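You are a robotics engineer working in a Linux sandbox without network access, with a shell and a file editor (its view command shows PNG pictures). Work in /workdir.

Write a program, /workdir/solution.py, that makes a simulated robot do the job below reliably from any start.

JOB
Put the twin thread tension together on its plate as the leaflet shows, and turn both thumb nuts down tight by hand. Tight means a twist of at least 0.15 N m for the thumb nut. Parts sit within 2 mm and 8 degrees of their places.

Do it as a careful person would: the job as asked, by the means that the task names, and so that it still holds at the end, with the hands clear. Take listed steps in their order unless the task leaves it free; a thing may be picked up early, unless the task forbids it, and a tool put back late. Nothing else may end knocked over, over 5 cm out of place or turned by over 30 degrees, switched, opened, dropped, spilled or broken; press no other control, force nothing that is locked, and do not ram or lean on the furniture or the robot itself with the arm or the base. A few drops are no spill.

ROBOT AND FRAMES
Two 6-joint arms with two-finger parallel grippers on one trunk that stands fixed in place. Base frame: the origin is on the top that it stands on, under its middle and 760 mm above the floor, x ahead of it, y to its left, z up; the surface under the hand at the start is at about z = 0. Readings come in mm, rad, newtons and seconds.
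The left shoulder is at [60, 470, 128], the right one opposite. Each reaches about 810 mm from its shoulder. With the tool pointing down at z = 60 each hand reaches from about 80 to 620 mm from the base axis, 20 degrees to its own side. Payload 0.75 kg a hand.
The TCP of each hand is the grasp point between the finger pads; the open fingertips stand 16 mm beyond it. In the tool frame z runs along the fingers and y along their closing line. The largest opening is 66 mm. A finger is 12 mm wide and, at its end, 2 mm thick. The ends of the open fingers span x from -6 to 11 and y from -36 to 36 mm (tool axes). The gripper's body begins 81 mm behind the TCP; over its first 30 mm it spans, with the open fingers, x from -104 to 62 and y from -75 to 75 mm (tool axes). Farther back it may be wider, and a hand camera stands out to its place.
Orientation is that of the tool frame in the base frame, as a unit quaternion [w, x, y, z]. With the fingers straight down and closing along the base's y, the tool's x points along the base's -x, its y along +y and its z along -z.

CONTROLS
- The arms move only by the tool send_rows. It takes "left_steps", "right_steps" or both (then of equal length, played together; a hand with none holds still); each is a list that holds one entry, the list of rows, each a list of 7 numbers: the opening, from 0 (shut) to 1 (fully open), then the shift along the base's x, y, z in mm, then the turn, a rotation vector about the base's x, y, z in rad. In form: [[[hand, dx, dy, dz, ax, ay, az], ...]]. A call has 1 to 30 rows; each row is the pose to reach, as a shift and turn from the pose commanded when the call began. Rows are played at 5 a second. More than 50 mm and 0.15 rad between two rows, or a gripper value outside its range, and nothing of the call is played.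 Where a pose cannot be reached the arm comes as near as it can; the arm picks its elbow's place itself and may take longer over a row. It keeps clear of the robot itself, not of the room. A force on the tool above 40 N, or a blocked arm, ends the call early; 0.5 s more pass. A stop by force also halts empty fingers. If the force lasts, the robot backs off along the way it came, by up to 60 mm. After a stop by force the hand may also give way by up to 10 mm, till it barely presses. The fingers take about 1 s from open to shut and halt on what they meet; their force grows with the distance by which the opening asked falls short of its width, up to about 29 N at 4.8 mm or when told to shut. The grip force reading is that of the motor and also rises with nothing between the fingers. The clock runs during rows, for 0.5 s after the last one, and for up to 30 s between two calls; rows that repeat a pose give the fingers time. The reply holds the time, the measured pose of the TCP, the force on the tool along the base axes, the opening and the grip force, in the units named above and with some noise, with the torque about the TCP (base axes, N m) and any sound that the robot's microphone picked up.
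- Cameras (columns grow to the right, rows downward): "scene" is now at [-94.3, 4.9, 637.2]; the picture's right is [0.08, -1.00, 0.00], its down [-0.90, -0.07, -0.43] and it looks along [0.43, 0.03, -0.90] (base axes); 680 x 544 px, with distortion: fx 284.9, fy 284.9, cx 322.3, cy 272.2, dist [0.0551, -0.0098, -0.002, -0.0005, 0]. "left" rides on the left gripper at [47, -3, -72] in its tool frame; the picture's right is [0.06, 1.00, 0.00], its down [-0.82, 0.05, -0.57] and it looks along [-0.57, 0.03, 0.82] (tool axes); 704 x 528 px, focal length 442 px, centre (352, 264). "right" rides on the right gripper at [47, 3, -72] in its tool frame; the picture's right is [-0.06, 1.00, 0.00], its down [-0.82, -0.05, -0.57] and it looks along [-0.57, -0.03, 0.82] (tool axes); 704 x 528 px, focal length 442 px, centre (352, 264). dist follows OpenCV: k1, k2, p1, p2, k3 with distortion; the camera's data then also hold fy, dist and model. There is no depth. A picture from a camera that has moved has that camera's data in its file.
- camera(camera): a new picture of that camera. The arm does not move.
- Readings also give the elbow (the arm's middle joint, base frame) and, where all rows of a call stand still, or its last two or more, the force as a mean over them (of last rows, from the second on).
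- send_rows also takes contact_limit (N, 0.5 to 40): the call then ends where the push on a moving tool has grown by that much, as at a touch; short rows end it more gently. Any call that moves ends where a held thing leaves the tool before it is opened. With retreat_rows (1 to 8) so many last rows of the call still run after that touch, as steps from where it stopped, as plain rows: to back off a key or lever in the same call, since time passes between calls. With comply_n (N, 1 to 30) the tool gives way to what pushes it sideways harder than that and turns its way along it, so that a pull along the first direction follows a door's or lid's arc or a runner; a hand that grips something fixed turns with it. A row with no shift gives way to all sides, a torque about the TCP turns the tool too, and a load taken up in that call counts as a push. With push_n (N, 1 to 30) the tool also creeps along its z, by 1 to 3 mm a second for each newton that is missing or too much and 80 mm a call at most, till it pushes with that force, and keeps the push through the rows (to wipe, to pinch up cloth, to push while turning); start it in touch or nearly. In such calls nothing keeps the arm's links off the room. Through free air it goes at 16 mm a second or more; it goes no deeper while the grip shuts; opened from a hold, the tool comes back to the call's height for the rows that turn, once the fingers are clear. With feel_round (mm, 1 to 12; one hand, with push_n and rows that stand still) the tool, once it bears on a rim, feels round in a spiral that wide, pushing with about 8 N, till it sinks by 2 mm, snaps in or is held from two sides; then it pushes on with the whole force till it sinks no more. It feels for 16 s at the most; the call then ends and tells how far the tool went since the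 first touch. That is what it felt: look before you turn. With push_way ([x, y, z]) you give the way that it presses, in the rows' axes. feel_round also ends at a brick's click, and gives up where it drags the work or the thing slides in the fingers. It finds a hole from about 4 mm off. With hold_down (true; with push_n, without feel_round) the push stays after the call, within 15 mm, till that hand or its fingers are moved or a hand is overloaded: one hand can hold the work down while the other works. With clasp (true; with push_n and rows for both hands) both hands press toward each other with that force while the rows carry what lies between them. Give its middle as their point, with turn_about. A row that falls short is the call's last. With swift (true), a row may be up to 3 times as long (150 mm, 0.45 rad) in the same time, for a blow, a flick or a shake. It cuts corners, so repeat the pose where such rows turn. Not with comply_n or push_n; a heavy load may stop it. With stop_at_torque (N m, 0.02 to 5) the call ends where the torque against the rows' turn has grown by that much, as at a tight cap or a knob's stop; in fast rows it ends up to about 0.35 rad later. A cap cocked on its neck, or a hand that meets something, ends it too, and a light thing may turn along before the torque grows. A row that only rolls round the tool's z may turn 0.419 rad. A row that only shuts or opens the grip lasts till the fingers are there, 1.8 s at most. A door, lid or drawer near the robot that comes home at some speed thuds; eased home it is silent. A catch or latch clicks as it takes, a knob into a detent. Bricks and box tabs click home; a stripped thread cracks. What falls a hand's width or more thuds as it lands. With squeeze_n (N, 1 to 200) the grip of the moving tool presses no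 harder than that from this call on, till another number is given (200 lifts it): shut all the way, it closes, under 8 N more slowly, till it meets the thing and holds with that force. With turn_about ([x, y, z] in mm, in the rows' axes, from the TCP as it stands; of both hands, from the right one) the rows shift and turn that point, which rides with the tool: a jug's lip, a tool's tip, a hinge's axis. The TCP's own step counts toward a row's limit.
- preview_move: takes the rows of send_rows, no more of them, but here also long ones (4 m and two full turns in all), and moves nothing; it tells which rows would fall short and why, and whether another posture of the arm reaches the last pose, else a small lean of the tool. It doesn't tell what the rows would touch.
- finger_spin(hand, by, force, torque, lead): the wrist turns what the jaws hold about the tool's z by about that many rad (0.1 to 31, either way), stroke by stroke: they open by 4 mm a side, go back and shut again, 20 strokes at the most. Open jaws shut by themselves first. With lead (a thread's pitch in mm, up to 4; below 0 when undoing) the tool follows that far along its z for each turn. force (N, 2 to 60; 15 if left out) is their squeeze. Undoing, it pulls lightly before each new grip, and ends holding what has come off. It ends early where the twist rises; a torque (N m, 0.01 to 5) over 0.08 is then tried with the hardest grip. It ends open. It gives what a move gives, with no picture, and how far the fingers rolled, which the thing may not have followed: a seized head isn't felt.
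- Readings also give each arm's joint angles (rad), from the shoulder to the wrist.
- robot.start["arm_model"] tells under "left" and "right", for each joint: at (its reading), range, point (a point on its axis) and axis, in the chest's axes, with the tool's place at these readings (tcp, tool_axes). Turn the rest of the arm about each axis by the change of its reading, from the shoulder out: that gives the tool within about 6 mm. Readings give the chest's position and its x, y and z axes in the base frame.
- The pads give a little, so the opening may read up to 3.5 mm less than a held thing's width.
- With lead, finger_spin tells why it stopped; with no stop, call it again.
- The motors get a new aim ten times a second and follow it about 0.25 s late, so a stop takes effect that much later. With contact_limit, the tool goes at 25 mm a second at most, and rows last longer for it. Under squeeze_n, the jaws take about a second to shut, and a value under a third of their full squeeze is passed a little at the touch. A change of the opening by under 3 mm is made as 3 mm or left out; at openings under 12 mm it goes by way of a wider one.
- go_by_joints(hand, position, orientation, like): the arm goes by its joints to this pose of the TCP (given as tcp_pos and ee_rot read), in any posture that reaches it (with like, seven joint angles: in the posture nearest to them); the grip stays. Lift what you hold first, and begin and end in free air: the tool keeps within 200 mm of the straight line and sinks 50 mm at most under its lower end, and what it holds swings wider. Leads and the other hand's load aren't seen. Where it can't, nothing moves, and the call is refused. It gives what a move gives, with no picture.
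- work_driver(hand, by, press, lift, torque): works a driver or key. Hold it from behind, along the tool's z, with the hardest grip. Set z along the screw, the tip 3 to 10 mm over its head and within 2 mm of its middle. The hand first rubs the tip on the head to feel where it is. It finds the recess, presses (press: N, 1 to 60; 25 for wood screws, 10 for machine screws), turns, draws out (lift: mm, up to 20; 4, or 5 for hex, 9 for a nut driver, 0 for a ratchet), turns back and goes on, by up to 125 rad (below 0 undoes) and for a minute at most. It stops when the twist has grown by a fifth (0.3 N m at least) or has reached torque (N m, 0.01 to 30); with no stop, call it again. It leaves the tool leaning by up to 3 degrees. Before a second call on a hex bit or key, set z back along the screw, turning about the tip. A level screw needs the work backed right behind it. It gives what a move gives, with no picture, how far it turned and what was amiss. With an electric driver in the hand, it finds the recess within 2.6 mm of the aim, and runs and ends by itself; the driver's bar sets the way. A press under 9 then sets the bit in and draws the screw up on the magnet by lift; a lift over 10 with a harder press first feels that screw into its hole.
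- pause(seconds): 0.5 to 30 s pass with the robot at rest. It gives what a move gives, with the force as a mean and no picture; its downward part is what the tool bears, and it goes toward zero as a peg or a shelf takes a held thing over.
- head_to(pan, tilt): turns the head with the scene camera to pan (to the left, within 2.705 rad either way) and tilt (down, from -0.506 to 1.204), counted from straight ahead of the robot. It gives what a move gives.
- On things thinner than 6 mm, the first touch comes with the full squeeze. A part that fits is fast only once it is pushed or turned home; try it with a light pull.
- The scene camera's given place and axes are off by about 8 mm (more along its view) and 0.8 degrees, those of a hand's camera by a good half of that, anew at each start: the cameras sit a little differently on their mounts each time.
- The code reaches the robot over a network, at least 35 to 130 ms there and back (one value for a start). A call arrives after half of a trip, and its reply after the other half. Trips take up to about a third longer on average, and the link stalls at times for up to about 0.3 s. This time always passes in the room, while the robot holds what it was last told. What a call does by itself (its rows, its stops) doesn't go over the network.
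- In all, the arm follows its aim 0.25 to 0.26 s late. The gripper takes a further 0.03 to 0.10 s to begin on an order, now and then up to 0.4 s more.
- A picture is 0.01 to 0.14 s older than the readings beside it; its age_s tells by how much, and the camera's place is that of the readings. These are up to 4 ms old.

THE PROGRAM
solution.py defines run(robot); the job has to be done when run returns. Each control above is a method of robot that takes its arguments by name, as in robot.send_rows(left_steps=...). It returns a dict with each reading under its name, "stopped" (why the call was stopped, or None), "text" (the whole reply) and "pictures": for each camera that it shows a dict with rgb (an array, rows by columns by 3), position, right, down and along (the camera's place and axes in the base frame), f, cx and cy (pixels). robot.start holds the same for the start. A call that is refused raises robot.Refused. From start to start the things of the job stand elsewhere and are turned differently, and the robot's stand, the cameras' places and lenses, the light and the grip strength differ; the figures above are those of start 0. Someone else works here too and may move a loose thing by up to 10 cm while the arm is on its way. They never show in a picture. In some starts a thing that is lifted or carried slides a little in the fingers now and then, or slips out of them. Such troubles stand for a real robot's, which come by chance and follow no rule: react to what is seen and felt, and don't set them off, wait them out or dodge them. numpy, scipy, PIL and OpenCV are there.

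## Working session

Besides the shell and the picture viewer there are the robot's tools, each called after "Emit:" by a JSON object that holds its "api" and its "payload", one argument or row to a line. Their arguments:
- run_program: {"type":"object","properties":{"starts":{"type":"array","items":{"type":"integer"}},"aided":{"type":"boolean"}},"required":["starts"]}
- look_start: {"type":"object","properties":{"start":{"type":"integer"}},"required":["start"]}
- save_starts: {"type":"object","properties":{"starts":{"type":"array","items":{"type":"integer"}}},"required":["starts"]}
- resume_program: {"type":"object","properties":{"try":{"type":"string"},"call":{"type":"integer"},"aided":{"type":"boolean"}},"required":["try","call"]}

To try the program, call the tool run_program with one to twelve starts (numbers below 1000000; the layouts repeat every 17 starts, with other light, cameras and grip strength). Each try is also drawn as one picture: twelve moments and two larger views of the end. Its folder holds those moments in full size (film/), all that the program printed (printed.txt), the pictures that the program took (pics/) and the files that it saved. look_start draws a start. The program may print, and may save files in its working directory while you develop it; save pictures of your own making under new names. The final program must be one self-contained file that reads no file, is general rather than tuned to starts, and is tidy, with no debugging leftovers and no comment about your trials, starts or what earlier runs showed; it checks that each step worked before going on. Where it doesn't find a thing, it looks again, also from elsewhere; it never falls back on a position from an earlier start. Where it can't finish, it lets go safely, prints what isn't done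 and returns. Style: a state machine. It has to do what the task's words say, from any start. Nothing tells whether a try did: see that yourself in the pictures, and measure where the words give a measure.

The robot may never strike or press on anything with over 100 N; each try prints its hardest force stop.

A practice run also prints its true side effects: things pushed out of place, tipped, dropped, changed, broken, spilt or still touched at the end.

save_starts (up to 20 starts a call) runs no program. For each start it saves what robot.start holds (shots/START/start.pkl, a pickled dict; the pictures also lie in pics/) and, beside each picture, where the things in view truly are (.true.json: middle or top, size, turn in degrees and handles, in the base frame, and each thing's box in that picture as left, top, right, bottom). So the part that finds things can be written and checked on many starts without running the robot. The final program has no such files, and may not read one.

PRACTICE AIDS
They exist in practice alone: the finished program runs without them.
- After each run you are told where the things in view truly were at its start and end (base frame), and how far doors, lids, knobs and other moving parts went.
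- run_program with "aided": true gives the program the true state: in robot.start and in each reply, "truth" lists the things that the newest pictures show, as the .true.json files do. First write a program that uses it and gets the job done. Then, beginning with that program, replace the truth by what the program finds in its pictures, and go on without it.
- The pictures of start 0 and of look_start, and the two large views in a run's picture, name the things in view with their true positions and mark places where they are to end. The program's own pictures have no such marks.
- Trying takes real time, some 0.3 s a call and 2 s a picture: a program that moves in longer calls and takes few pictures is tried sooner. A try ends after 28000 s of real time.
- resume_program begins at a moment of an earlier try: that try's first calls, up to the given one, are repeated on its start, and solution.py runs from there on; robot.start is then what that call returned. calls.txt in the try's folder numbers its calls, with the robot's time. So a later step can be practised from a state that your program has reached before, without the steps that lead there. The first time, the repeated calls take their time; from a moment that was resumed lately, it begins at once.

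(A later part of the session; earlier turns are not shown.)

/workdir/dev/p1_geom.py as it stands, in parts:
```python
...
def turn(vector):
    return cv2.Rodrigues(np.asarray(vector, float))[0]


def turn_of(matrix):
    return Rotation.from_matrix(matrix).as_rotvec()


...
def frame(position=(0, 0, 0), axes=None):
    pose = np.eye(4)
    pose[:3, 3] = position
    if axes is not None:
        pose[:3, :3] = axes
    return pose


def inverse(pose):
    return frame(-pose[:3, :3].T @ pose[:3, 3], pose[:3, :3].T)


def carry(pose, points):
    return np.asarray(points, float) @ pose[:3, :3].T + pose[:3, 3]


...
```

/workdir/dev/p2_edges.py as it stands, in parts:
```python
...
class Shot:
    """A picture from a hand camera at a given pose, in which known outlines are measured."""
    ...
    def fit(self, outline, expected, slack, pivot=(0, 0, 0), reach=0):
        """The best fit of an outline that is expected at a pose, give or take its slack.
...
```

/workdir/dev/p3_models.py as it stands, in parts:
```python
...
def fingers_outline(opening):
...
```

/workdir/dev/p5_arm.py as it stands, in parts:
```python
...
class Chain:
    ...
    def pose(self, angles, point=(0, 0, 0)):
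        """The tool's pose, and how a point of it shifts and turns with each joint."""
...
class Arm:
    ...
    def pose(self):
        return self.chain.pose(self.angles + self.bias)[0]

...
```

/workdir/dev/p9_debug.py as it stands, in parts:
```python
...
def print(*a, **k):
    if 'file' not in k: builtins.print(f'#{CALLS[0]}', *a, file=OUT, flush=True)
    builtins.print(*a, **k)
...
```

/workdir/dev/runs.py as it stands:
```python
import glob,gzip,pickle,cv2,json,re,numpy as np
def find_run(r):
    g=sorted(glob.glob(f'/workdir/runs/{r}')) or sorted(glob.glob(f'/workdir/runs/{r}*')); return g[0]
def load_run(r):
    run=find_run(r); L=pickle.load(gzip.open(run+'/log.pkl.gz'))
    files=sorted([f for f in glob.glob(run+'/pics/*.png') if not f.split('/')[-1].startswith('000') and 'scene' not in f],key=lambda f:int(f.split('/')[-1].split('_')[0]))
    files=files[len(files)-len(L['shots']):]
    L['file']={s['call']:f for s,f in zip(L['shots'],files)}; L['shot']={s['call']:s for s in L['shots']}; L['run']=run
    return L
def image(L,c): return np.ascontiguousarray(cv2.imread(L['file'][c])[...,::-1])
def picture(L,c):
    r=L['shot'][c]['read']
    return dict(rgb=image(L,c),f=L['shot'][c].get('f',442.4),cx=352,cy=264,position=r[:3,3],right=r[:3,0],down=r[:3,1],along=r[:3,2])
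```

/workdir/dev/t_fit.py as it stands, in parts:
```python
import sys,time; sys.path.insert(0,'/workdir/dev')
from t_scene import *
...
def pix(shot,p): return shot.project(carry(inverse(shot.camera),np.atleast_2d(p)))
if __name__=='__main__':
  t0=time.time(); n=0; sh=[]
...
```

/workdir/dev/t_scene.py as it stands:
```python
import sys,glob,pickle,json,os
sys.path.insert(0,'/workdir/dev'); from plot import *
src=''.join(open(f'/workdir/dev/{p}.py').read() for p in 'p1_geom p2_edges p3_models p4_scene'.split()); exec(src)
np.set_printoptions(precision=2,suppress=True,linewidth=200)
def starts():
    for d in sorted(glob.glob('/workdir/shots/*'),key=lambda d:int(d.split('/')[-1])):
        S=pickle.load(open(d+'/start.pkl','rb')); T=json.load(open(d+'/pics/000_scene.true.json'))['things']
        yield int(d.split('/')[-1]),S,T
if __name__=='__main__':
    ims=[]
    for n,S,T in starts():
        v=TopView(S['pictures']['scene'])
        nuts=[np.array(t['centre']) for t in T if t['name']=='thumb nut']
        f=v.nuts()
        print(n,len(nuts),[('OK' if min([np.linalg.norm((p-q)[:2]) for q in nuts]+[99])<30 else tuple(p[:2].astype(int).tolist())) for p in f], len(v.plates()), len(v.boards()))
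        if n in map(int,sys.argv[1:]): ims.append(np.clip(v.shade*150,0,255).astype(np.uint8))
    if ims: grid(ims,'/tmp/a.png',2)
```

Emit:
{"api": "run_program", "payload": {
  "starts": [42,43,44,45,46,47,48,49,50,71,73,85]
}}

```text
start 42: the program ran to its end; ended at 1136 s after 607 calls; force stops 0; side effects: none; picture: runs/029_start42/film.png
truly, at the start (base frame, mm): felt pad middle [235.0, 109.0, 24.0], turned -73.0 degrees; tension disc middle [215.0, 176.0, 24.0], turned -73.0 degrees; tension disc middle [302.0, 130.0, 24.0], turned -73.0 degrees; tension spring middle [282.0, 197.0, 33.0], turned -73.0 degrees; felt pad middle [295.0, -336.0, 24.0], turned -86.0 degrees; tension disc middle [220.0, -271.0, 24.0], turned -86.0 degrees; tension disc middle [290.0, -266.0, 24.0], turned -86.0 degrees; tension spring middle [225.0, -340.0, 33.0], turned -86.0 degrees; thumb nut middle [220.0, 267.0, 8.0], turned 21.0 degrees; thumb nut middle [50.0, -341.0, 8.0], turned 36.0 degrees; leaflet middle [475.0, -107.0, 133.0], turned -84.0 degrees; peg board middle [258.0, 153.0, 14.0], turned -73.0 degrees; peg board middle [257.0, -303.0, 14.0], turned -86.0 degrees
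truly, at the end (base frame, mm): felt pad middle [280.0, -34.0, 48.0], turned 39.0 degrees; tension disc middle [280.0, -34.0, 56.0], turned 33.0 degrees; tension disc middle [280.0, -34.0, 52.0], turned 40.0 degrees; tension spring middle [280.0, -34.0, 69.0], turned -7.0 degrees; felt pad middle [280.0, -106.0, 48.0], turned 176.0 degrees; tension disc middle [280.0, -106.0, 56.0], turned -133.0 degrees; tension disc middle [280.0, -106.0, 52.0], turned 135.0 degrees; tension spring middle [279.0, -106.0, 69.0], turned -88.0 degrees; thumb nut middle [280.0, -34.0, 87.0], turned 41.0 degrees; thumb nut middle [280.0, -106.0, 87.0], turned -94.0 degrees; peg board middle [257.0, -303.0, 14.0], turned -86.0 degrees; peg board middle [259.0, 153.0, 14.0], turned -73.0 degrees; leaflet middle [475.0, -107.0, 133.0], turned -84.0 degrees; large red heel lift middle [237.0, -730.0, 23.0], turned -90.0 degrees
Done: the nuts are tight at 0.27 and 0.27 N m.

start 43: the program ran to its end; ended at 1409 s after 709 calls; force stops 0; side effects: none; picture: runs/029_start43/film.png
truly, at the start (base frame, mm): felt pad middle [199.0, 189.0, 24.0], turned -81.0 degrees; tension disc middle [188.0, 258.0, 24.0], turned -81.0 degrees; tension disc middle [269.0, 201.0, 24.0], turned -81.0 degrees; tension spring middle [257.0, 270.0, 33.0], turned -81.0 degrees; felt pad middle [203.0, -235.0, 24.0], turned -90.0 degrees; tension disc middle [133.0, -165.0, 24.0], turned -90.0 degrees; tension disc middle [203.0, -165.0, 24.0], turned -90.0 degrees; tension spring middle [133.0, -235.0, 33.0], turned -90.0 degrees; thumb nut middle [30.0, 159.0, 8.0], turned 148.0 degrees; thumb nut middle [258.0, -358.0, 8.0], turned 68.0 degrees; leaflet middle [462.0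, 31.0, 133.0], turned -84.0 degrees; peg board middle [228.0, 230.0, 14.0], turned -81.0 degrees; peg board middle [168.0, -200.0, 14.0], turned -90.0 degrees
truly, at the end (base frame, mm): felt pad middle [230.0, 16.0, 48.0], turned 46.0 degrees; tension disc middle [230.0, 16.0, 56.0], turned 39.0 degrees; tension disc middle [230.0, 16.0, 52.0], turned 16.0 degrees; tension spring middle [230.0, 16.0, 69.0], turned 12.0 degrees; felt pad middle [230.0, -56.0, 48.0], turned -138.0 degrees; tension disc middle [230.0, -56.0, 56.0], turned 138.0 degrees; tension disc middle [230.0, -56.0, 52.0], turned 168.0 degrees; tension spring middle [230.0, -56.0, 69.0], turned -155.0 degrees; thumb nut middle [230.0, 16.0, 87.0], turned 134.0 degrees; thumb nut middle [230.0, -56.0, 87.0], turned -70.0 degrees; peg board middle [229.0, 228.0, 14.0], turned -81.0 degrees; peg board middle [168.0, -201.0, 14.0], turned -90.0 degrees; large red heel lift middle [187.0, -680.0, 23.0], turned -90.0 degrees; leaflet middle [399.0, -690.0, 133.0], turned -90.0 degrees; large brown heel lift middle [185.0, -770.0, 23.0], turned -90.0 degrees; leaflet middle [462.0, 31.0, 133.0], turned -84.0 degrees
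right tension disc: the right arm was stopped: stopped in row 11 (right hand): the held thing left the tool; the commanded pose is now the measured one
right tension disc: it is not on the stud
right tension disc: it is not to be found
Done: the nuts are tight at 0.23 and 0.23 N m.

start 44: the program ran to its end; ended at 1118 s after 581 calls; force stops 0; side effects: none; picture: runs/029_start44/film.png
truly, at the start (base frame, mm): felt pad middle [173.0, 158.0, 24.0], turned -93.0 degrees; tension disc middle [176.0, 228.0, 24.0], turned -93.0 degrees; tension disc middle [243.0, 155.0, 24.0], turned -93.0 degrees; tension spring middle [246.0, 225.0, 33.0], turned -93.0 degrees; felt pad middle [288.0, -284.0, 24.0], turned -73.0 degrees; tension disc middle [200.0, -237.0, 24.0], turned -73.0 degrees; tension disc middle [267.0, -217.0, 24.0], turned -73.0 degrees; tension spring middle [221.0, -304.0, 33.0], turned -73.0 degrees; thumb nut middle [322.0, 235.0, 8.0], turned -177.0 degrees; thumb nut middle [195.0, -374.0, 8.0], turned -173.0 degrees; leaflet middle [499.0, -140.0, 133.0], turned -103.0 degrees; peg board middle [209.0, 191.0, 14.0], turned -93.0 degrees; peg board middle [244.0, -260.0, 14.0], turned -73.0 degrees
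truly, at the end (base frame, mm): felt pad middle [280.0, 15.0, 48.0], turned -48.0 degrees; tension disc middle [280.0, 16.0, 56.0], turned 44.0 degrees; tension disc middle [280.0, 16.0, 52.0], turned -44.0 degrees; tension spring middle [280.0, 16.0, 69.0], turned -38.0 degrees; felt pad middle [280.0, -56.0, 48.0], turned -145.0 degrees; tension disc middle [280.0, -56.0, 56.0], turned -134.0 degrees; tension disc middle [280.0, -56.0, 52.0], turned -134.0 degrees; tension spring middle [280.0, -56.0, 69.0], turned -74.0 degrees; thumb nut middle [280.0, 16.0, 87.0], turned -126.0 degrees; thumb nut middle [280.0, -56.0, 87.0], turned 82.0 degrees; peg board middle [244.0, -260.0, 14.0], turned -73.0 degrees; peg board middle [209.0, 191.0, 14.0], turned -92.0 degrees; large red heel lift middle [237.0, -680.0, 23.0], turned -90.0 degrees; leaflet middle [499.0, -140.0, 133.0], turned -103.0 degrees; leaflet middle [449.0, -690.0, 133.0], turned -90.0 degrees; large brown heel lift middle [235.0, -770.0, 23.0], turned -90.0 degrees
Done: the nuts are tight at 0.23 and 0.24 N m.

start 45: the program ran to its end; ended at 1078 s after 565 calls; force stops 0; side effects: none; picture: runs/029_start45/film.png
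truly, at the start (base frame, mm): felt pad middle [123.0, 106.0, 24.0], turned -114.0 degrees; tension disc middle [152.0, 170.0, 24.0], turned -114.0 degrees; tension disc middle [187.0, 77.0, 24.0], turned -114.0 degrees; tension spring middle [216.0, 141.0, 33.0], turned -114.0 degrees; felt pad middle [225.0, -279.0, 24.0], turned -76.0 degrees; tension disc middle [140.0, -229.0, 24.0], turned -76.0 degrees; tension disc middle [208.0, -212.0, 24.0], turned -76.0 degrees; tension spring middle [157.0, -296.0, 33.0], turned -76.0 degrees; thumb nut middle [147.0, 299.0, 8.0], turned -74.0 degrees; thumb nut middle [310.0, -380.0, 8.0], turned -96.0 degrees; leaflet middle [537.0, -117.0, 133.0], turned -78.0 degrees; peg board middle [169.0, 124.0, 14.0], turned -114.0 degrees; peg board middle [183.0, -254.0, 14.0], turned -76.0 degrees
truly, at the end (base frame, mm): felt pad middle [280.0, -35.0, 48.0], turned -47.0 degrees; tension disc middle [280.0, -34.0, 56.0], turned -40.0 degrees; tension disc middle [280.0, -34.0, 52.0], turned -40.0 degrees; tension spring middle [280.0, -34.0, 69.0], turned -36.0 degrees; felt pad middle [280.0, -106.0, 48.0], turned -142.0 degrees; tension disc middle [280.0, -106.0, 56.0], turned 135.0 degrees; tension disc middle [280.0, -106.0, 52.0], turned -135.0 degrees; tension spring middle [280.0, -106.0, 69.0], turned -116.0 degrees; thumb nut middle [280.0, -34.0, 87.0], turned -36.0 degrees; thumb nut middle [280.0, -106.0, 87.0], turned 141.0 degrees; peg board middle [183.0, -254.0, 14.0], turned -76.0 degrees; peg board middle [169.0, 123.0, 14.0], turned -115.0 degrees; large red heel lift middle [237.0, -730.0, 23.0], turned -90.0 degrees; leaflet middle [537.0, -117.0, 133.0], turned -78.0 degrees; leaflet middle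 [449.0, -740.0, 133.0], turned -90.0 degrees
Done: the nuts are tight at 0.24 and 0.25 N m.

start 46: the program ran to its end; ended at 1067 s after 553 calls; force stops 0; side effects: none; picture: runs/029_start46/film.png
truly, at the start (base frame, mm): felt pad middle [201.0, 144.0, 24.0], turned -113.0 degrees; tension disc middle [228.0, 208.0, 24.0], turned -113.0 degrees; tension disc middle [265.0, 116.0, 24.0], turned -113.0 degrees; tension spring middle [292.0, 181.0, 33.0], turned -113.0 degrees; felt pad middle [319.0, -286.0, 24.0], turned -90.0 degrees; tension disc middle [250.0, -216.0, 24.0], turned -90.0 degrees; tension disc middle [320.0, -216.0, 24.0], turned -90.0 degrees; tension spring middle [249.0, -286.0, 33.0], turned -90.0 degrees; thumb nut middle [119.0, 259.0, 8.0], turned 92.0 degrees; thumb nut middle [45.0, -283.0, 8.0], turned 160.0 degrees; peg board middle [246.0, 162.0, 14.0], turned -113.0 degrees; leaflet middle [521.0, -35.0, 133.0], turned -102.0 degrees; peg board middle [285.0, -251.0, 14.0], turned -90.0 degrees
truly, at the end (base frame, mm): felt pad middle [280.0, -34.0, 48.0], turned -52.0 degrees; tension disc middle [280.0, -35.0, 56.0], turned -43.0 degrees; tension disc middle [280.0, -35.0, 52.0], turned -43.0 degrees; tension spring middle [280.0, -34.0, 69.0], turned -30.0 degrees; felt pad middle [280.0, -106.0, 48.0], turned 161.0 degrees; tension disc middle [280.0, -106.0, 56.0], turned -138.0 degrees; tension disc middle [280.0, -106.0, 52.0], turned -177.0 degrees; tension spring middle [280.0, -106.0, 69.0], turned -102.0 degrees; thumb nut middle [280.0, -34.0, 87.0], turned 125.0 degrees; thumb nut middle [280.0, -106.0, 87.0], turned 24.0 degrees; peg board middle [285.0, -251.0, 14.0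], turned -90.0 degrees; peg board middle [246.0, 162.0, 14.0], turned -113.0 degrees; large red heel lift middle [237.0, -730.0, 23.0], turned -90.0 degrees; leaflet middle [449.0, -740.0, 133.0], turned -90.0 degrees
Done: the nuts are tight at 0.29 and 0.25 N m.

start 47: the program ran to its end; ended at 1087 s after 561 calls; force stops 0; side effects: none; picture: runs/029_start47/film.png
truly, at the start (base frame, mm): felt pad middle [219.0, 263.0, 24.0], turned -104.0 degrees; tension disc middle [236.0, 331.0, 24.0], turned -104.0 degrees; tension disc middle [287.0, 247.0, 24.0], turned -104.0 degrees; tension spring middle [304.0, 315.0, 33.0], turned -104.0 degrees; felt pad middle [312.0, -207.0, 24.0], turned -105.0 degrees; tension disc middle [263.0, -121.0, 24.0], turned -105.0 degrees; tension disc middle [330.0, -139.0, 24.0], turned -105.0 degrees; tension spring middle [244.0, -188.0, 33.0], turned -105.0 degrees; thumb nut middle [162.0, 123.0, 8.0], turned -88.0 degrees; thumb nut middle [68.0, -247.0, 8.0], turned 87.0 degrees; peg board middle [261.0, 289.0, 14.0], turned -104.0 degrees; leaflet middle [521.0, 83.0, 133.0], turned -96.0 degrees; peg board middle [287.0, -164.0, 14.0], turned -105.0 degrees
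truly, at the end (base frame, mm): felt pad middle [280.0, 66.0, 48.0], turned -47.0 degrees; tension disc middle [280.0, 66.0, 56.0], turned -125.0 degrees; tension disc middle [280.0, 66.0, 52.0], turned -31.0 degrees; tension spring middle [280.0, 66.0, 69.0], turned -1.0 degrees; felt pad middle [280.0, -6.0, 48.0], turned 165.0 degrees; tension disc middle [280.0, -6.0, 56.0], turned 135.0 degrees; tension disc middle [280.0, -6.0, 52.0], turned 165.0 degrees; tension spring middle [280.0, -6.0, 69.0], turned 178.0 degrees; thumb nut middle [280.0, 66.0, 87.0], turned 7.0 degrees; thumb nut middle [280.0, -6.0, 87.0], turned -42.0 degrees; peg board middle [261.0, 289.0, 14.0], turned -104.0 degrees; peg board middle [287.0, -163.0, 14.0], turned -105.0 degrees; large red heel lift middle [237.0, -630.0, 23.0], turned -90.0 degrees; leaflet middle [449.0, -640.0, 133.0], turned -90.0 degrees; large brown heel lift middle [235.0, -720.0, 23.0], turned -90.0 degrees; lift board middle [238.0, -720.0, 10.0], turned -90.0 degrees
Done: the nuts are tight at 0.27 and 0.24 N m.

start 48: the program ran to its end; ended at 1087 s after 551 calls; force stops 0; side effects: none; picture: runs/029_start48/film.png
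truly, at the start (base frame, mm): felt pad middle [50.0, 235.0, 24.0], turned -129.0 degrees; tension disc middle [94.0, 289.0, 24.0], turned -129.0 degrees; tension disc middle [104.0, 191.0, 24.0], turned -129.0 degrees; tension spring middle [149.0, 245.0, 33.0], turned -129.0 degrees; felt pad middle [249.0, -237.0, 24.0], turned -83.0 degrees; tension disc middle [171.0, -176.0, 24.0], turned -83.0 degrees; tension disc middle [240.0, -168.0, 24.0], turned -83.0 degrees; tension spring middle [179.0, -246.0, 33.0], turned -83.0 degrees; thumb nut middle [274.0, 430.0, 8.0], turned 49.0 degrees; thumb nut middle [165.0, -346.0, 8.0], turned 169.0 degrees; leaflet middle [399.0, -640.0, 133.0], turned -90.0 degrees; large red heel lift middle [187.0, -630.0, 23.0], turned -90.0 degrees; large brown heel lift middle [185.0, -720.0, 23.0], turned -90.0 degrees; lift board middle [188.0, -720.0, 10.0], turned -90.0 degrees; peg board middle [210.0, -207.0, 14.0], turned -83.0 degrees; peg board middle [99.0, 240.0, 14.0], turned -129.0 degrees
truly, at the end (base frame, mm): felt pad middle [230.0, 66.0, 48.0], turned -39.0 degrees; tension disc middle [230.0, 66.0, 56.0], turned -46.0 degrees; tension disc middle [230.0, 66.0, 52.0], turned -46.0 degrees; tension spring middle [230.0, 66.0, 69.0], turned -46.0 degrees; felt pad middle [230.0, -6.0, 48.0], turned 159.0 degrees; tension disc middle [230.0, -6.0, 56.0], turned 129.0 degrees; tension disc middle [230.0, -6.0, 52.0], turned 172.0 degrees; tension spring middle [230.0, -6.0, 69.0], turned -175.0 degrees; thumb nut middle [230.0, 66.0, 87.0], turned 177.0 degrees; thumb nut middle [230.0, -6.0, 87.0], turned 78.0 degrees; peg board middle [209.0, -207.0, 14.0], turned -83.0 degrees; peg board middle [99.0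, 240.0, 14.0], turned -129.0 degrees; large red heel lift middle [187.0, -630.0, 23.0], turned -90.0 degrees; leaflet middle [399.0, -640.0, 133.0], turned -90.0 degrees; large brown heel lift middle [185.0, -720.0, 23.0], turned -90.0 degrees; lift board middle [188.0, -720.0, 10.0], turned -90.0 degrees
Done: the nuts are tight at 0.23 and 0.22 N m.

start 49: the program ran to its end; ended at 1102 s after 585 calls; force stops 0; side effects: none; picture: runs/029_start49/film.png
truly, at the start (base frame, mm): felt pad middle [198.0, 152.0, 24.0], turned -74.0 degrees; tension disc middle [178.0, 219.0, 24.0], turned -74.0 degrees; tension disc middle [265.0, 172.0, 24.0], turned -74.0 degrees; tension spring middle [245.0, 239.0, 33.0], turned -74.0 degrees; felt pad middle [171.0, -294.0, 24.0], turned -119.0 degrees; tension disc middle [143.0, -199.0, 24.0], turned -119.0 degrees; tension disc middle [205.0, -232.0, 24.0], turned -119.0 degrees; tension spring middle [110.0, -260.0, 33.0], turned -119.0 degrees; thumb nut middle [185.0, 309.0, 8.0], turned -31.0 degrees; thumb nut middle [258.0, -376.0, 8.0], turned 141.0 degrees; leaflet middle [507.0, -86.0, 133.0], turned -92.0 degrees; peg board middle [222.0, 195.0, 14.0], turned -74.0 degrees; peg board middle [157.0, -246.0, 14.0], turned -119.0 degrees
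truly, at the end (base frame, mm): felt pad middle [229.0, 16.0, 48.0], turned 46.0 degrees; tension disc middle [230.0, 16.0, 56.0], turned 2.0 degrees; tension disc middle [230.0, 16.0, 52.0], turned 16.0 degrees; tension spring middle [230.0, 16.0, 69.0], turned 7.0 degrees; felt pad middle [230.0, -56.0, 48.0], turned -138.0 degrees; tension disc middle [230.0, -56.0, 56.0], turned 138.0 degrees; tension disc middle [230.0, -56.0, 52.0], turned -132.0 degrees; tension spring middle [230.0, -55.0, 69.0], turned -175.0 degrees; thumb nut middle [230.0, 16.0, 87.0], turned -7.0 degrees; thumb nut middle [230.0, -56.0, 87.0], turned 22.0 degrees; peg board middle [157.0, -247.0, 14.0], turned -119.0 degrees; peg board middle [222.0, 196.0, 14.0], turned -74.0 degrees; large red heel lift middle [187.0, -680.0, 23.0], turned -90.0 degrees; leaflet middle [399.0, -690.0, 133.0], turned -90.0 degrees; leaflet middle [507.0, -86.0, 133.0], turned -92.0 degrees; large brown heel lift middle [185.0, -770.0, 23.0], turned -90.0 degrees
right felt pad: the right camera does not show its fingers
Done: the nuts are tight at 0.25 and 0.22 N m.

start 50: the program ran to its end; ended at 1134 s after 592 calls; force stops 0; side effects: none; picture: runs/029_start50/film.png
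truly, at the start (base frame, mm): felt pad middle [209.0, 157.0, 24.0], turned -83.0 degrees; tension disc middle [200.0, 226.0, 24.0], turned -83.0 degrees; tension disc middle [278.0, 165.0, 24.0], turned -83.0 degrees; tension spring middle [270.0, 234.0, 33.0], turned -83.0 degrees; felt pad middle [201.0, -115.0, 24.0], turned -62.0 degrees; tension disc middle [106.0, -86.0, 24.0], turned -62.0 degrees; tension disc middle [168.0, -53.0, 24.0], turned -62.0 degrees; tension spring middle [139.0, -148.0, 33.0], turned -62.0 degrees; thumb nut middle [126.0, 179.0, 8.0], turned 48.0 degrees; thumb nut middle [208.0, -443.0, 8.0], turned 127.0 degrees; leaflet middle [537.0, -139.0, 133.0], turned -81.0 degrees; peg board middle [153.0, -100.0, 14.0], turned -62.0 degrees; peg board middle [239.0, 195.0, 14.0], turned -83.0 degrees
truly, at the end (base frame, mm): felt pad middle [280.0, 16.0, 48.0], turned 42.0 degrees; tension disc middle [280.0, 16.0, 56.0], turned 38.0 degrees; tension disc middle [280.0, 15.0, 52.0], turned 42.0 degrees; tension spring middle [280.0, 15.0, 69.0], turned -31.0 degrees; felt pad middle [280.0, -56.0, 48.0], turned -51.0 degrees; tension disc middle [280.0, -56.0, 56.0], turned -105.0 degrees; tension disc middle [280.0, -56.0, 52.0], turned -136.0 degrees; tension spring middle [280.0, -56.0, 69.0], turned -97.0 degrees; thumb nut middle [280.0, 16.0, 87.0], turned 38.0 degrees; thumb nut middle [280.0, -56.0, 87.0], turned 79.0 degrees; peg board middle [239.0, 195.0, 14.0], turned -83.0 degrees; peg board middle [153.0, -98.0, 14.0], turned -61.0 degrees; large red heel lift middle [237.0, -680.0, 23.0], turned -90.0 degrees; leaflet middle [537.0, -139.0, 133.0], turned -81.0 degrees; leaflet middle [449.0, -690.0, 133.0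], turned -90.0 degrees; large brown heel lift middle [235.0, -770.0, 23.0], turned -90.0 degrees
Done: the nuts are tight at 0.24 and 0.26 N m.

start 71: the program ran to its end; ended at 1257 s after 660 calls; force stops 0; side effects: none; picture: runs/029_start71/film.png
truly, at the start (base frame, mm): felt pad middle [216.0, 261.0, 24.0], turned -90.0 degrees; tension disc middle [216.0, 331.0, 24.0], turned -90.0 degrees; tension disc middle [286.0, 260.0, 24.0], turned -90.0 degrees; tension spring middle [286.0, 330.0, 33.0], turned -90.0 degrees; felt pad middle [287.0, -158.0, 24.0], turned -101.0 degrees; tension disc middle [232.0, -75.0, 24.0], turned -101.0 degrees; tension disc middle [301.0, -89.0, 24.0], turned -101.0 degrees; tension spring middle [218.0, -144.0, 33.0], turned -101.0 degrees; thumb nut middle [305.0, 90.0, 8.0], turned -7.0 degrees; thumb nut middle [142.0, -218.0, 8.0], turned 68.0 degrees; leaflet middle [496.0, 93.0, 133.0], turned -96.0 degrees; peg board middle [260.0, -117.0, 14.0], turned -101.0 degrees; peg board middle [251.0, 295.0, 14.0], turned -90.0 degrees
truly, at the end (base frame, mm): felt pad middle [230.0, 116.0, 48.0], turned 47.0 degrees; tension disc middle [229.0, 116.0, 56.0], turned -82.0 degrees; tension disc middle [230.0, 116.0, 52.0], turned 6.0 degrees; tension spring middle [230.0, 116.0, 69.0], turned 1.0 degrees; felt pad middle [230.0, 43.0, 48.0], turned 170.0 degrees; tension disc middle [231.0, 44.0, 56.0], turned 134.0 degrees; tension disc middle [230.0, 44.0, 52.0], turned 163.0 degrees; tension spring middle [230.0, 43.0, 69.0], turned -177.0 degrees; thumb nut middle [230.0, 116.0, 87.0], turned 64.0 degrees; thumb nut middle [230.0, 44.0, 87.0], turned -43.0 degrees; peg board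 middle [251.0, 295.0, 14.0], turned -90.0 degrees; large red heel lift middle [187.0, -580.0, 23.0], turned -90.0 degrees; leaflet middle [399.0, -590.0, 133.0], turned -90.0 degrees; peg board middle [260.0, -116.0, 14.0], turned -102.0 degrees; large brown heel lift middle [185.0, -670.0, 23.0], turned -90.0 degrees; lift board middle [188.0, -670.0, 10.0], turned -90.0 degrees
left thumb nut: it is not home
Done: the nuts are tight at 0.23 and 0.23 N m.

start 73: the program ran to its end; ended at 1122 s after 563 calls; force stops 0; side effects: none; picture: runs/029_start73/film.png
truly, at the start (base frame, mm): felt pad middle [268.0, 154.0, 24.0], turned -102.0 degrees; tension disc middle [283.0, 222.0, 24.0], turned -102.0 degrees; tension disc middle [336.0, 139.0, 24.0], turned -102.0 degrees; tension spring middle [351.0, 207.0, 33.0], turned -102.0 degrees; felt pad middle [332.0, -276.0, 24.0], turned -80.0 degrees; tension disc middle [250.0, -219.0, 24.0], turned -80.0 degrees; tension disc middle [319.0, -207.0, 24.0], turned -80.0 degrees; tension spring middle [263.0, -288.0, 33.0], turned -80.0 degrees; thumb nut middle [301.0, 305.0, 8.0], turned 85.0 degrees; thumb nut middle [93.0, -340.0, 8.0], turned 176.0 degrees; peg board middle [310.0, 180.0, 14.0], turned -102.0 degrees; leaflet middle [525.0, 36.0, 133.0], turned -94.0 degrees; peg board middle [291.0, -247.0, 14.0], turned -80.0 degrees
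truly, at the end (base frame, mm): felt pad middle [280.0, -34.0, 48.0], turned 43.0 degrees; tension disc middle [280.0, -33.0, 56.0], turned 0.0 degrees; tension disc middle [280.0, -34.0, 52.0], turned -9.0 degrees; tension spring middle [280.0, -34.0, 69.0], turned -11.0 degrees; felt pad middle [280.0, -106.0, 48.0], turned -164.0 degrees; tension disc middle [279.0, -106.0, 56.0], turned -134.0 degrees; tension disc middle [280.0, -106.0, 52.0], turned -167.0 degrees; tension spring middle [280.0, -107.0, 69.0], turned -89.0 degrees; thumb nut middle [280.0, -34.0, 87.0], turned -166.0 degrees; thumb nut middle [280.0, -106.0, 87.0], turned 72.0 degrees; peg board middle [291.0, -247.0, 14.0], turned -80.0 degrees; peg board middle [311.0, 179.0, 14.0], turned -102.0 degrees; large red heel lift middle [237.0, -730.0, 23.0], turned -90.0 degrees; leaflet middle [449.0, -740.0, 133.0], turned -90.0 degrees
left thumb nut: it is not where it was expected
Done: the nuts are tight at 0.23 and 0.23 N m.

start 85: the program ran to its end; ended at 1089 s after 573 calls; force stops 0; side effects: none; picture: runs/029_start85/film.png
truly, at the start (base frame, mm): felt pad middle [163.0, 237.0, 24.0], turned -92.0 degrees; tension disc middle [165.0, 307.0, 24.0], turned -92.0 degrees; tension disc middle [233.0, 235.0, 24.0], turned -92.0 degrees; tension spring middle [235.0, 305.0, 33.0], turned -92.0 degrees; felt pad middle [263.0, -183.0, 24.0], turned -76.0 degrees; tension disc middle [178.0, -133.0, 24.0], turned -76.0 degrees; tension disc middle [246.0, -115.0, 24.0], turned -76.0 degrees; tension spring middle [195.0, -200.0, 33.0], turned -76.0 degrees; thumb nut middle [133.0, 111.0, 8.0], turned 0.0 degrees; thumb nut middle [153.0, -292.0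, 8.0], turned 61.0 degrees; leaflet middle [457.0, 20.0, 133.0], turned -99.0 degrees; peg board middle [220.0, -158.0, 14.0], turned -76.0 degrees; peg board middle [199.0, 271.0, 14.0], turned -92.0 degrees
truly, at the end (base frame, mm): felt pad middle [230.0, 66.0, 48.0], turned 47.0 degrees; tension disc middle [230.0, 66.0, 56.0], turned -43.0 degrees; tension disc middle [230.0, 66.0, 52.0], turned 6.0 degrees; tension spring middle [230.0, 66.0, 69.0], turned 4.0 degrees; felt pad middle [230.0, -6.0, 48.0], turned -165.0 degrees; tension disc middle [230.0, -6.0, 56.0], turned -130.0 degrees; tension disc middle [230.0, -6.0, 52.0], turned 131.0 degrees; tension spring middle [231.0, -7.0, 69.0], turned -94.0 degrees; thumb nut middle [230.0, 66.0, 87.0], turned 113.0 degrees; thumb nut middle [230.0, -6.0, 87.0], turned -38.0 degrees; peg board middle [199.0, 271.0, 14.0], turned -92.0 degrees; peg board middle [220.0, -158.0, 14.0], turned -76.0 degrees; large red heel lift middle [187.0, -630.0, 23.0], turned -90.0 degrees; leaflet middle [399.0, -640.0, 133.0], turned -90.0 degrees; large brown heel lift middle [185.0, -720.0, 23.0], turned -90.0 degrees; lift board middle [188.0, -720.0, 10.0], turned -90.0 degrees
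Done: the nuts are tight at 0.24 and 0.22 N m.
```

```bash
cd /workdir; head -12 runs/029_start49/calls.txt | cut -c1-250; ls runs/029_start49/pics | head -40 | grep png | tr '\n' ' '; echo; grep -n -v -E "send_rows|camera|preview" runs/029_start71/calls.txt | cut -c1-160 | tail -14; tail -3 runs/029_start71/calls.txt | cut -c1-400
```

```text
1 0.9 s go_by_joints
2 1.6 s go_by_joints
3 5.1 s send_rows
4 8.9 s send_rows
5 10.1 s head_to
6 10.1 s camera
7 10.4 s camera
8 16.1 s send_rows
9 16.2 s camera
10 23.0 s send_rows
11 23.1 s camera
12 29.9 s preview_move
000_left.png 000_right.png 000_scene.png 008_scene.png 009_left.png 012_left.png 015_left.png 019_left.png 022_left.png 030_left.png 036_left.png 041_left.png 043_left.png 046_left.png 048_left.png 051_left.png 053_left.png 056_left.png 058_left.png 065_left.png 
2:2 1.9 s go_by_joints
5:5 10.6 s head_to
41:41 80.5 s head_to
80:80 156.4 s head_to
115:115 219.6 s head_to
146:146 279.1 s head_to
185:185 348.5 s head_to
218:218 413.4 s head_to
251:251 474.4 s head_to
284:284 538.2 s head_to
441:441 856.2 s go_by_joints
460:460 885.8 s go_by_joints
464:464 897.7 s head_to
657:657 1249.2 s go_by_joints
658 1250.6 s send_rows
659 1250.7 s camera
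660 1257.3 s send_rows
```

View /workdir/runs/029_start43/film.png

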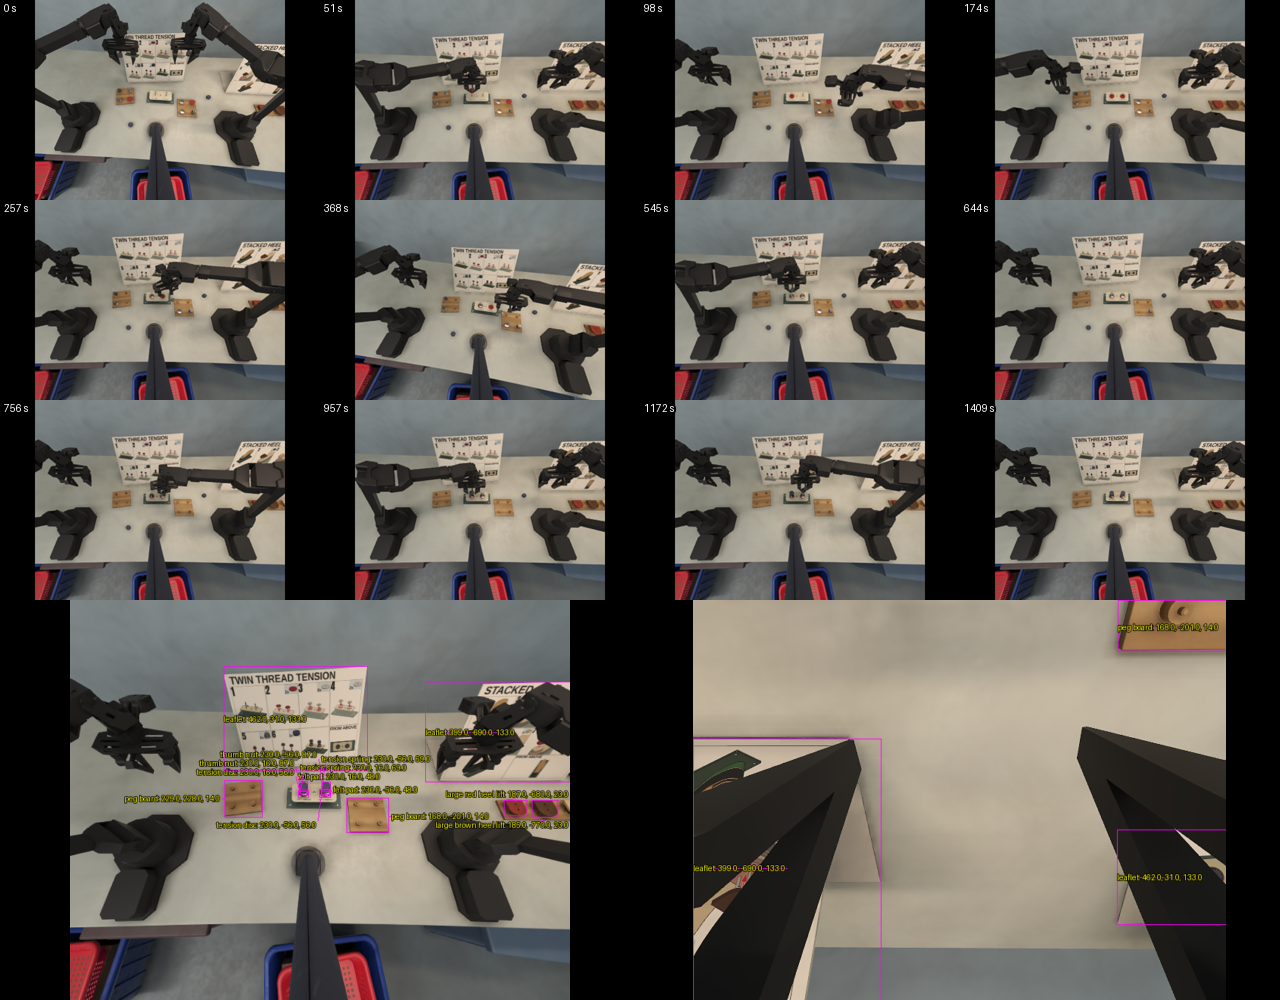

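```bash
cd /workdir; for s in 49 43 73; do echo $s: $(ls runs/029_start$s/pics | grep png | sort -n | grep -n scene | tr '\n' ' '); done; ls runs/029_start49/pics | grep right.png | sort -n | head -4;  ls runs/029_start43/pics | grep png | sort -n | sed -n '48,85p' | tr '\n' ' '; echo; ls runs/029_start73/pics | grep png | sort -n | sed -n '100,128p' | tr '\n' ' '
```

```text
49: 3:000_scene.png 4:008_scene.png 21:069_scene.png 23:077_scene.png 37:121_scene.png 49:159_scene.png 61:195_scene.png 76:239_scene.png 88:277_scene.png 99:312_scene.png 112:351_scene.png 137:493_scene.png
43: 3:000_scene.png 4:007_scene.png 17:052_scene.png 37:112_scene.png 48:148_scene.png 54:181_scene.png 60:206_scene.png 83:274_scene.png 94:310_scene.png 106:349_scene.png 119:392_scene.png 131:425_scene.png 160:606_scene.png
73: 3:000_scene.png 4:008_scene.png 18:056_scene.png 32:101_scene.png 43:137_scene.png 55:174_scene.png 68:212_scene.png 80:246_scene.png 95:287_scene.png 107:321_scene.png 111:338_scene.png 135:481_scene.png
000_right.png
070_right.png
079_right.png
082_right.png
148_scene.png 150_right.png 154_right.png 156_right.png 163_right.png 173_right.png 181_scene.png 183_right.png 187_right.png 190_right.png 194_right.png 198_right.png 206_scene.png 208_right.png 211_right.png 215_right.png 219_right.png 222_right.png 225_right.png 229_right.png 232_right.png 236_right.png 239_right.png 242_right.png 245_right.png 248_right.png 251_right.png 253_right.png 255_right.png 257_right.png 259_right.png 262_right.png 264_right.png 266_right.png 271_right.png 274_scene.png 276_left.png 279_left.png 
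302_right.png 304_right.png 306_right.png 308_right.png 310_right.png 312_right.png 318_right.png 321_scene.png 324_left.png 328_left.png 331_left.png 338_scene.png 341_left.png 345_left.png 348_left.png 350_left.png 354_left.png 358_left.png 361_left.png 363_left.png 365_left.png 368_left.png 376_left.png 384_left.png 392_left.png 399_left.png 408_left.png 417_left.png 424_left.png 
```

```bash
cd /workdir; python - <<'E'
import cv2,numpy as np
L=[('49','070_right'),('49','079_right'),('43','173_right'),('43','187_right'),('43','198_right'),('43','211_right'),('73','328_left'),('73','331_left'),('73','345_left')]
ims=[]
for s,n in L:
    im=cv2.resize(cv2.imread(f'runs/029_start{s}/pics/{n}.png'),(470,352),interpolation=cv2.INTER_AREA); cv2.putText(im,f'{s} {n}',(4,16),0,0.6,(255,0,255),2); ims.append(im)
cv2.imwrite('/tmp/a.png',np.vstack([np.hstack(ims[k:k+3]) for k in (0,3,6)]))
E
```

```text
(no output)
```

View /tmp/a.png

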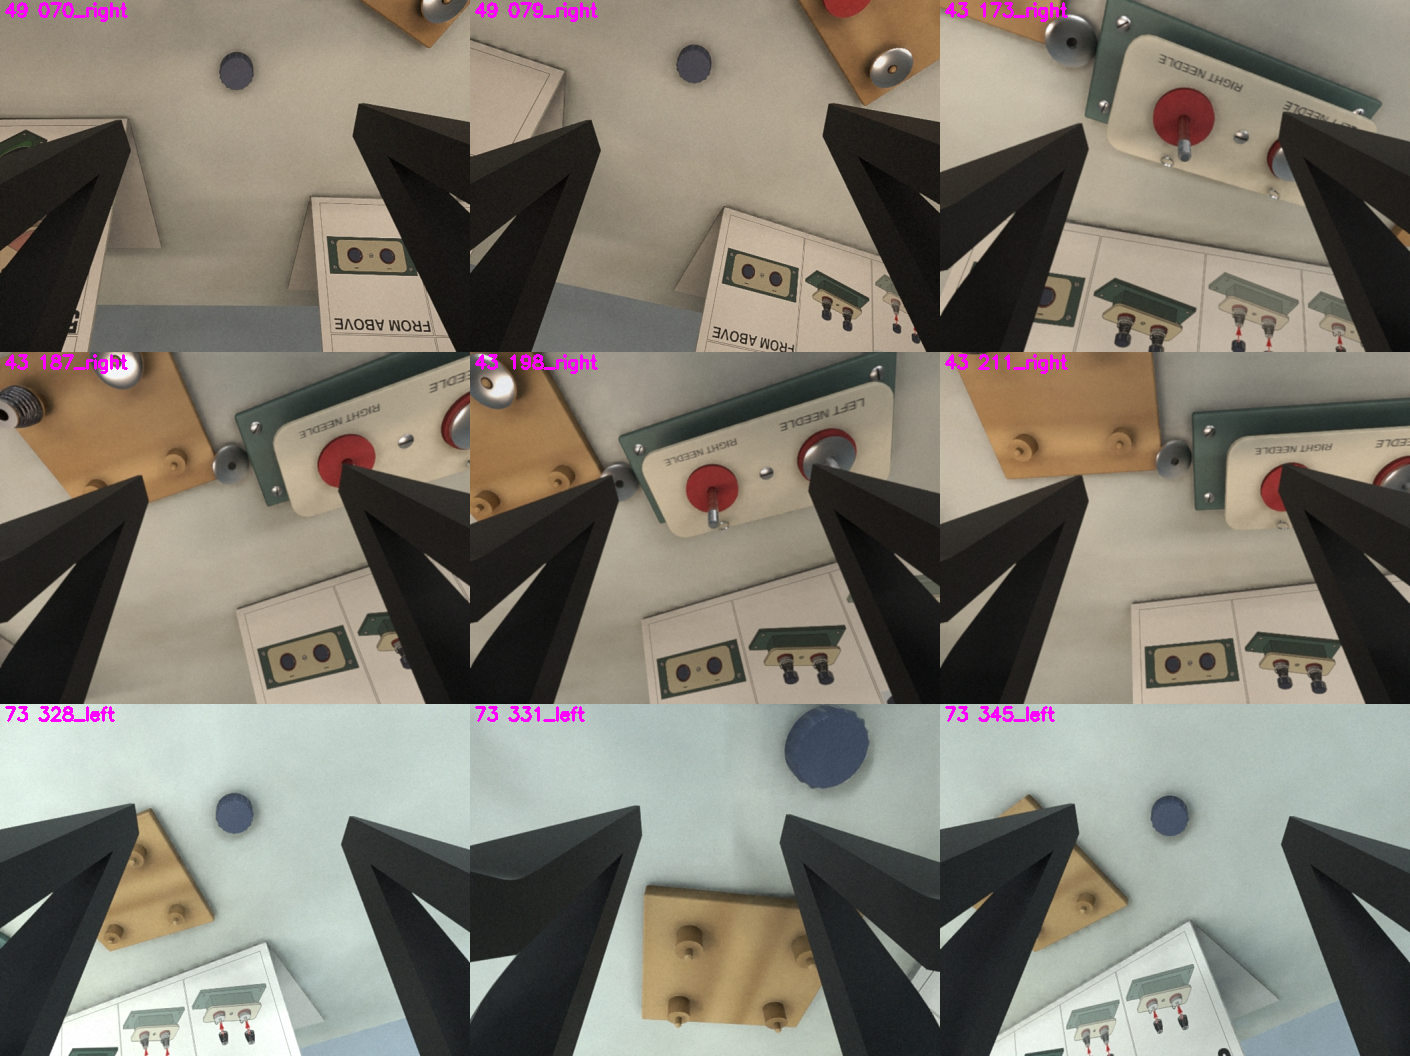

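```bash
cd /workdir; cat runs/029_start49/pics/070_right.json | head -c 600; echo; cat > /tmp/t4.py <<'E'
import sys,json,glob; sys.path.insert(0,'/workdir/dev')
from t_fit import *
np.set_printoptions(precision=2,suppress=True,linewidth=200)
def mount(side):
    s=1 if side=='left' else -1
    return frame((47,-3*s,-72),turn(turn_of(np.array([[0.06*s,1,0],[-0.82,0.05*s,-0.57],[-0.57,0.03*s,0.82]]).T)))
def cal(f):
    side='left' if 'left' in f else 'right'; J=json.load(open(f.replace('.png','.json')))
    pic=dict(rgb=np.ascontiguousarray(cv2.imread(f)[...,::-1]),f=J.get('f',442.4),cx=352,cy=264)
    shot=Shot(pic,mount(side)); fit=shot.fit(lambda eye:fingers_outline(66),np.eye(4),(6,6,0.03),reach=70)
    return fit
for n in ('070','079','000'):
    f=cal(f'runs/029_start49/pics/{n}_right.png'); print(n,round(f.share,2),round(f.score),f.pose[:3,3],turn_of(f.pose[:3,:3])*57.3)
for r in sorted(glob.glob('runs/02[89]_*')):
    out=[]
    for side in ('left','right'):
        fs=sorted(glob.glob(f'{r}/pics/*_{side}.png'),key=lambda f:int(f.split('/')[-1].split('_')[0]))
        a,b=cal(fs[0]),cal(fs[1]); out.append('%.2f %.2f d %.2f'%(a.share,b.share,np.linalg.norm(carry(a.pose-b.pose,(3,0,16)))))
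    print(r[-7:],out)
E
python /tmp/t4.py
```

```text
{"position": [169.2, -368.8, 271.0], "right": [0.0596, 0.9982, 0.0033], "down": [0.8177, -0.0508, 0.5733], "along": [0.5724, -0.0315, -0.8193], "f": 442.4, "cx": 352.0, "cy": 264.0, "age_s": 0.087}
070 0.87 185 [ 6.96  3.83 -7.61] [1.47 0.2  2.54]
079 1.0 228 [  6.39   2.25 -10.46] [ 0.14  0.32 -0.62]
000 0.82 182 [ 6.88  3.53 -8.01] [1.24 0.27 1.97]
start40 ['1.00 1.00 d 0.02', '1.00 1.00 d 0.02']
start41 ['0.97 1.00 d 0.02', '0.98 1.00 d 0.02']
start42 ['1.00 1.00 d 0.03', '1.00 1.00 d 0.01']
start43 ['0.99 1.00 d 0.03', '0.97 1.00 d 0.03']
start44 ['1.00 1.00 d 0.01', '0.98 0.99 d 0.02']
start45 ['1.00 1.00 d 0.01', '0.96 1.00 d 0.02']
start46 ['0.98 1.00 d 0.01', '1.00 1.00 d 0.02']
start47 ['1.00 1.00 d 0.01', '0.98 1.00 d 0.03']
start48 ['1.00 1.00 d 0.03', '0.97 0.99 d 0.04']
start49 ['1.00 1.00 d 0.01', '0.82 0.87 d 0.49']
start50 ['1.00 1.00 d 0.01', '1.00 0.99 d 0.01']
start71 ['1.00 1.00 d 0.02', '1.00 0.97 d 0.02']
start73 ['1.00 1.00 d 0.01', '1.00 0.97 d 0.03']
start85 ['1.00 1.00 d 0.02', '1.00 1.00 d 0.01']
```

```bash
cd /workdir; cat > dev/t_cal.py <<'E'
"""offline: finger calibration, one pass against several"""
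import sys,json,glob; sys.path.insert(0,'/workdir/dev')
from t_fit import *
from multiprocessing import Pool
np.set_printoptions(precision=2,suppress=True,linewidth=200)
def mount(side):
    s=1 if side=='left' else -1
    return frame((47,-3*s,-72),turn(turn_of(np.array([[0.06*s,1,0],[-0.82,0.05*s,-0.57],[-0.57,0.03*s,0.82]]).T)))
def cal(f):
    side='left' if 'left' in f.split('/')[-1] else 'right'; J=json.load(open(f.replace('.png','.json')))
    pic=dict(rgb=np.ascontiguousarray(cv2.imread(f)[...,::-1]),f=J.get('f',442.4),cx=352,cy=264); m=mount(side); out=[]
    for k in range(3):
        fit=Shot(pic,m).fit(lambda eye:fingers_outline(66),np.eye(4),(6,6,0.03),reach=70); m=inverse(fit.pose)@m
        out+=[fit.share,np.linalg.norm(fit.pose[:3,3]),np.linalg.norm(turn_of(fit.pose[:3,:3]))*57.3]
    return f,np.array(out)
if __name__=='__main__':
    seen={}
    for r in sorted(glob.glob('runs/0[12]*_start*')): seen[r.split('start')[-1]]=r
    files=[]
    for r in seen.values():
        for side in ('left','right'): files+=sorted(glob.glob(f'{r}/pics/*_{side}.png'),key=lambda f:int(f.split('/')[-1].split('_')[0]))[:2]
    files+=glob.glob('shots/*/pics/000_left.png')+glob.glob('shots/*/pics/000_right.png')
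    R=Pool(2).map(cal,files); A=np.array([r[1] for r in R]); print(len(A)); print(np.percentile(A,[0,2,10,50,98,100],axis=0))
    for f,a in R:
        if a[0]<0.93 or a[4]>1 or a[6]<0.93: print(f,a)
E
time python dev/t_cal.py
```

```text
386
[[ 0.61  1.53  0.1   0.61  0.    0.    0.61  0.    0.  ]
 [ 0.96  1.98  0.22  0.96  0.    0.    0.96  0.    0.  ]
 [ 0.98  2.96  0.39  0.98  0.    0.    0.98  0.    0.  ]
 [ 1.    5.94  0.71  1.    0.    0.    1.    0.    0.  ]
 [ 1.   11.39  1.22  1.    0.    0.01  1.    0.    0.  ]
 [ 1.   14.12  2.94  1.    4.77  2.86  1.    0.01  0.01]]
runs/018_start20/pics/000_right.png [0.91 3.82 0.62 0.91 0.   0.   0.91 0.   0.  ]
runs/018_start24/pics/000_left.png [0.61 8.2  2.4  0.61 0.02 0.07 0.61 0.01 0.01]
runs/029_start49/pics/000_right.png [ 0.82 11.14  2.34  0.99  2.8   2.86  0.99  0.    0.01]
runs/029_start49/pics/070_right.png [ 0.87 11.    2.94  0.88  0.06  0.09  0.88  0.    0.  ]
shots/102/pics/000_right.png [0.65 9.86 0.95 0.98 4.77 1.03 0.98 0.   0.  ]
real	5m45.764s
user	10m52.256s
sys	0m2.532s
```

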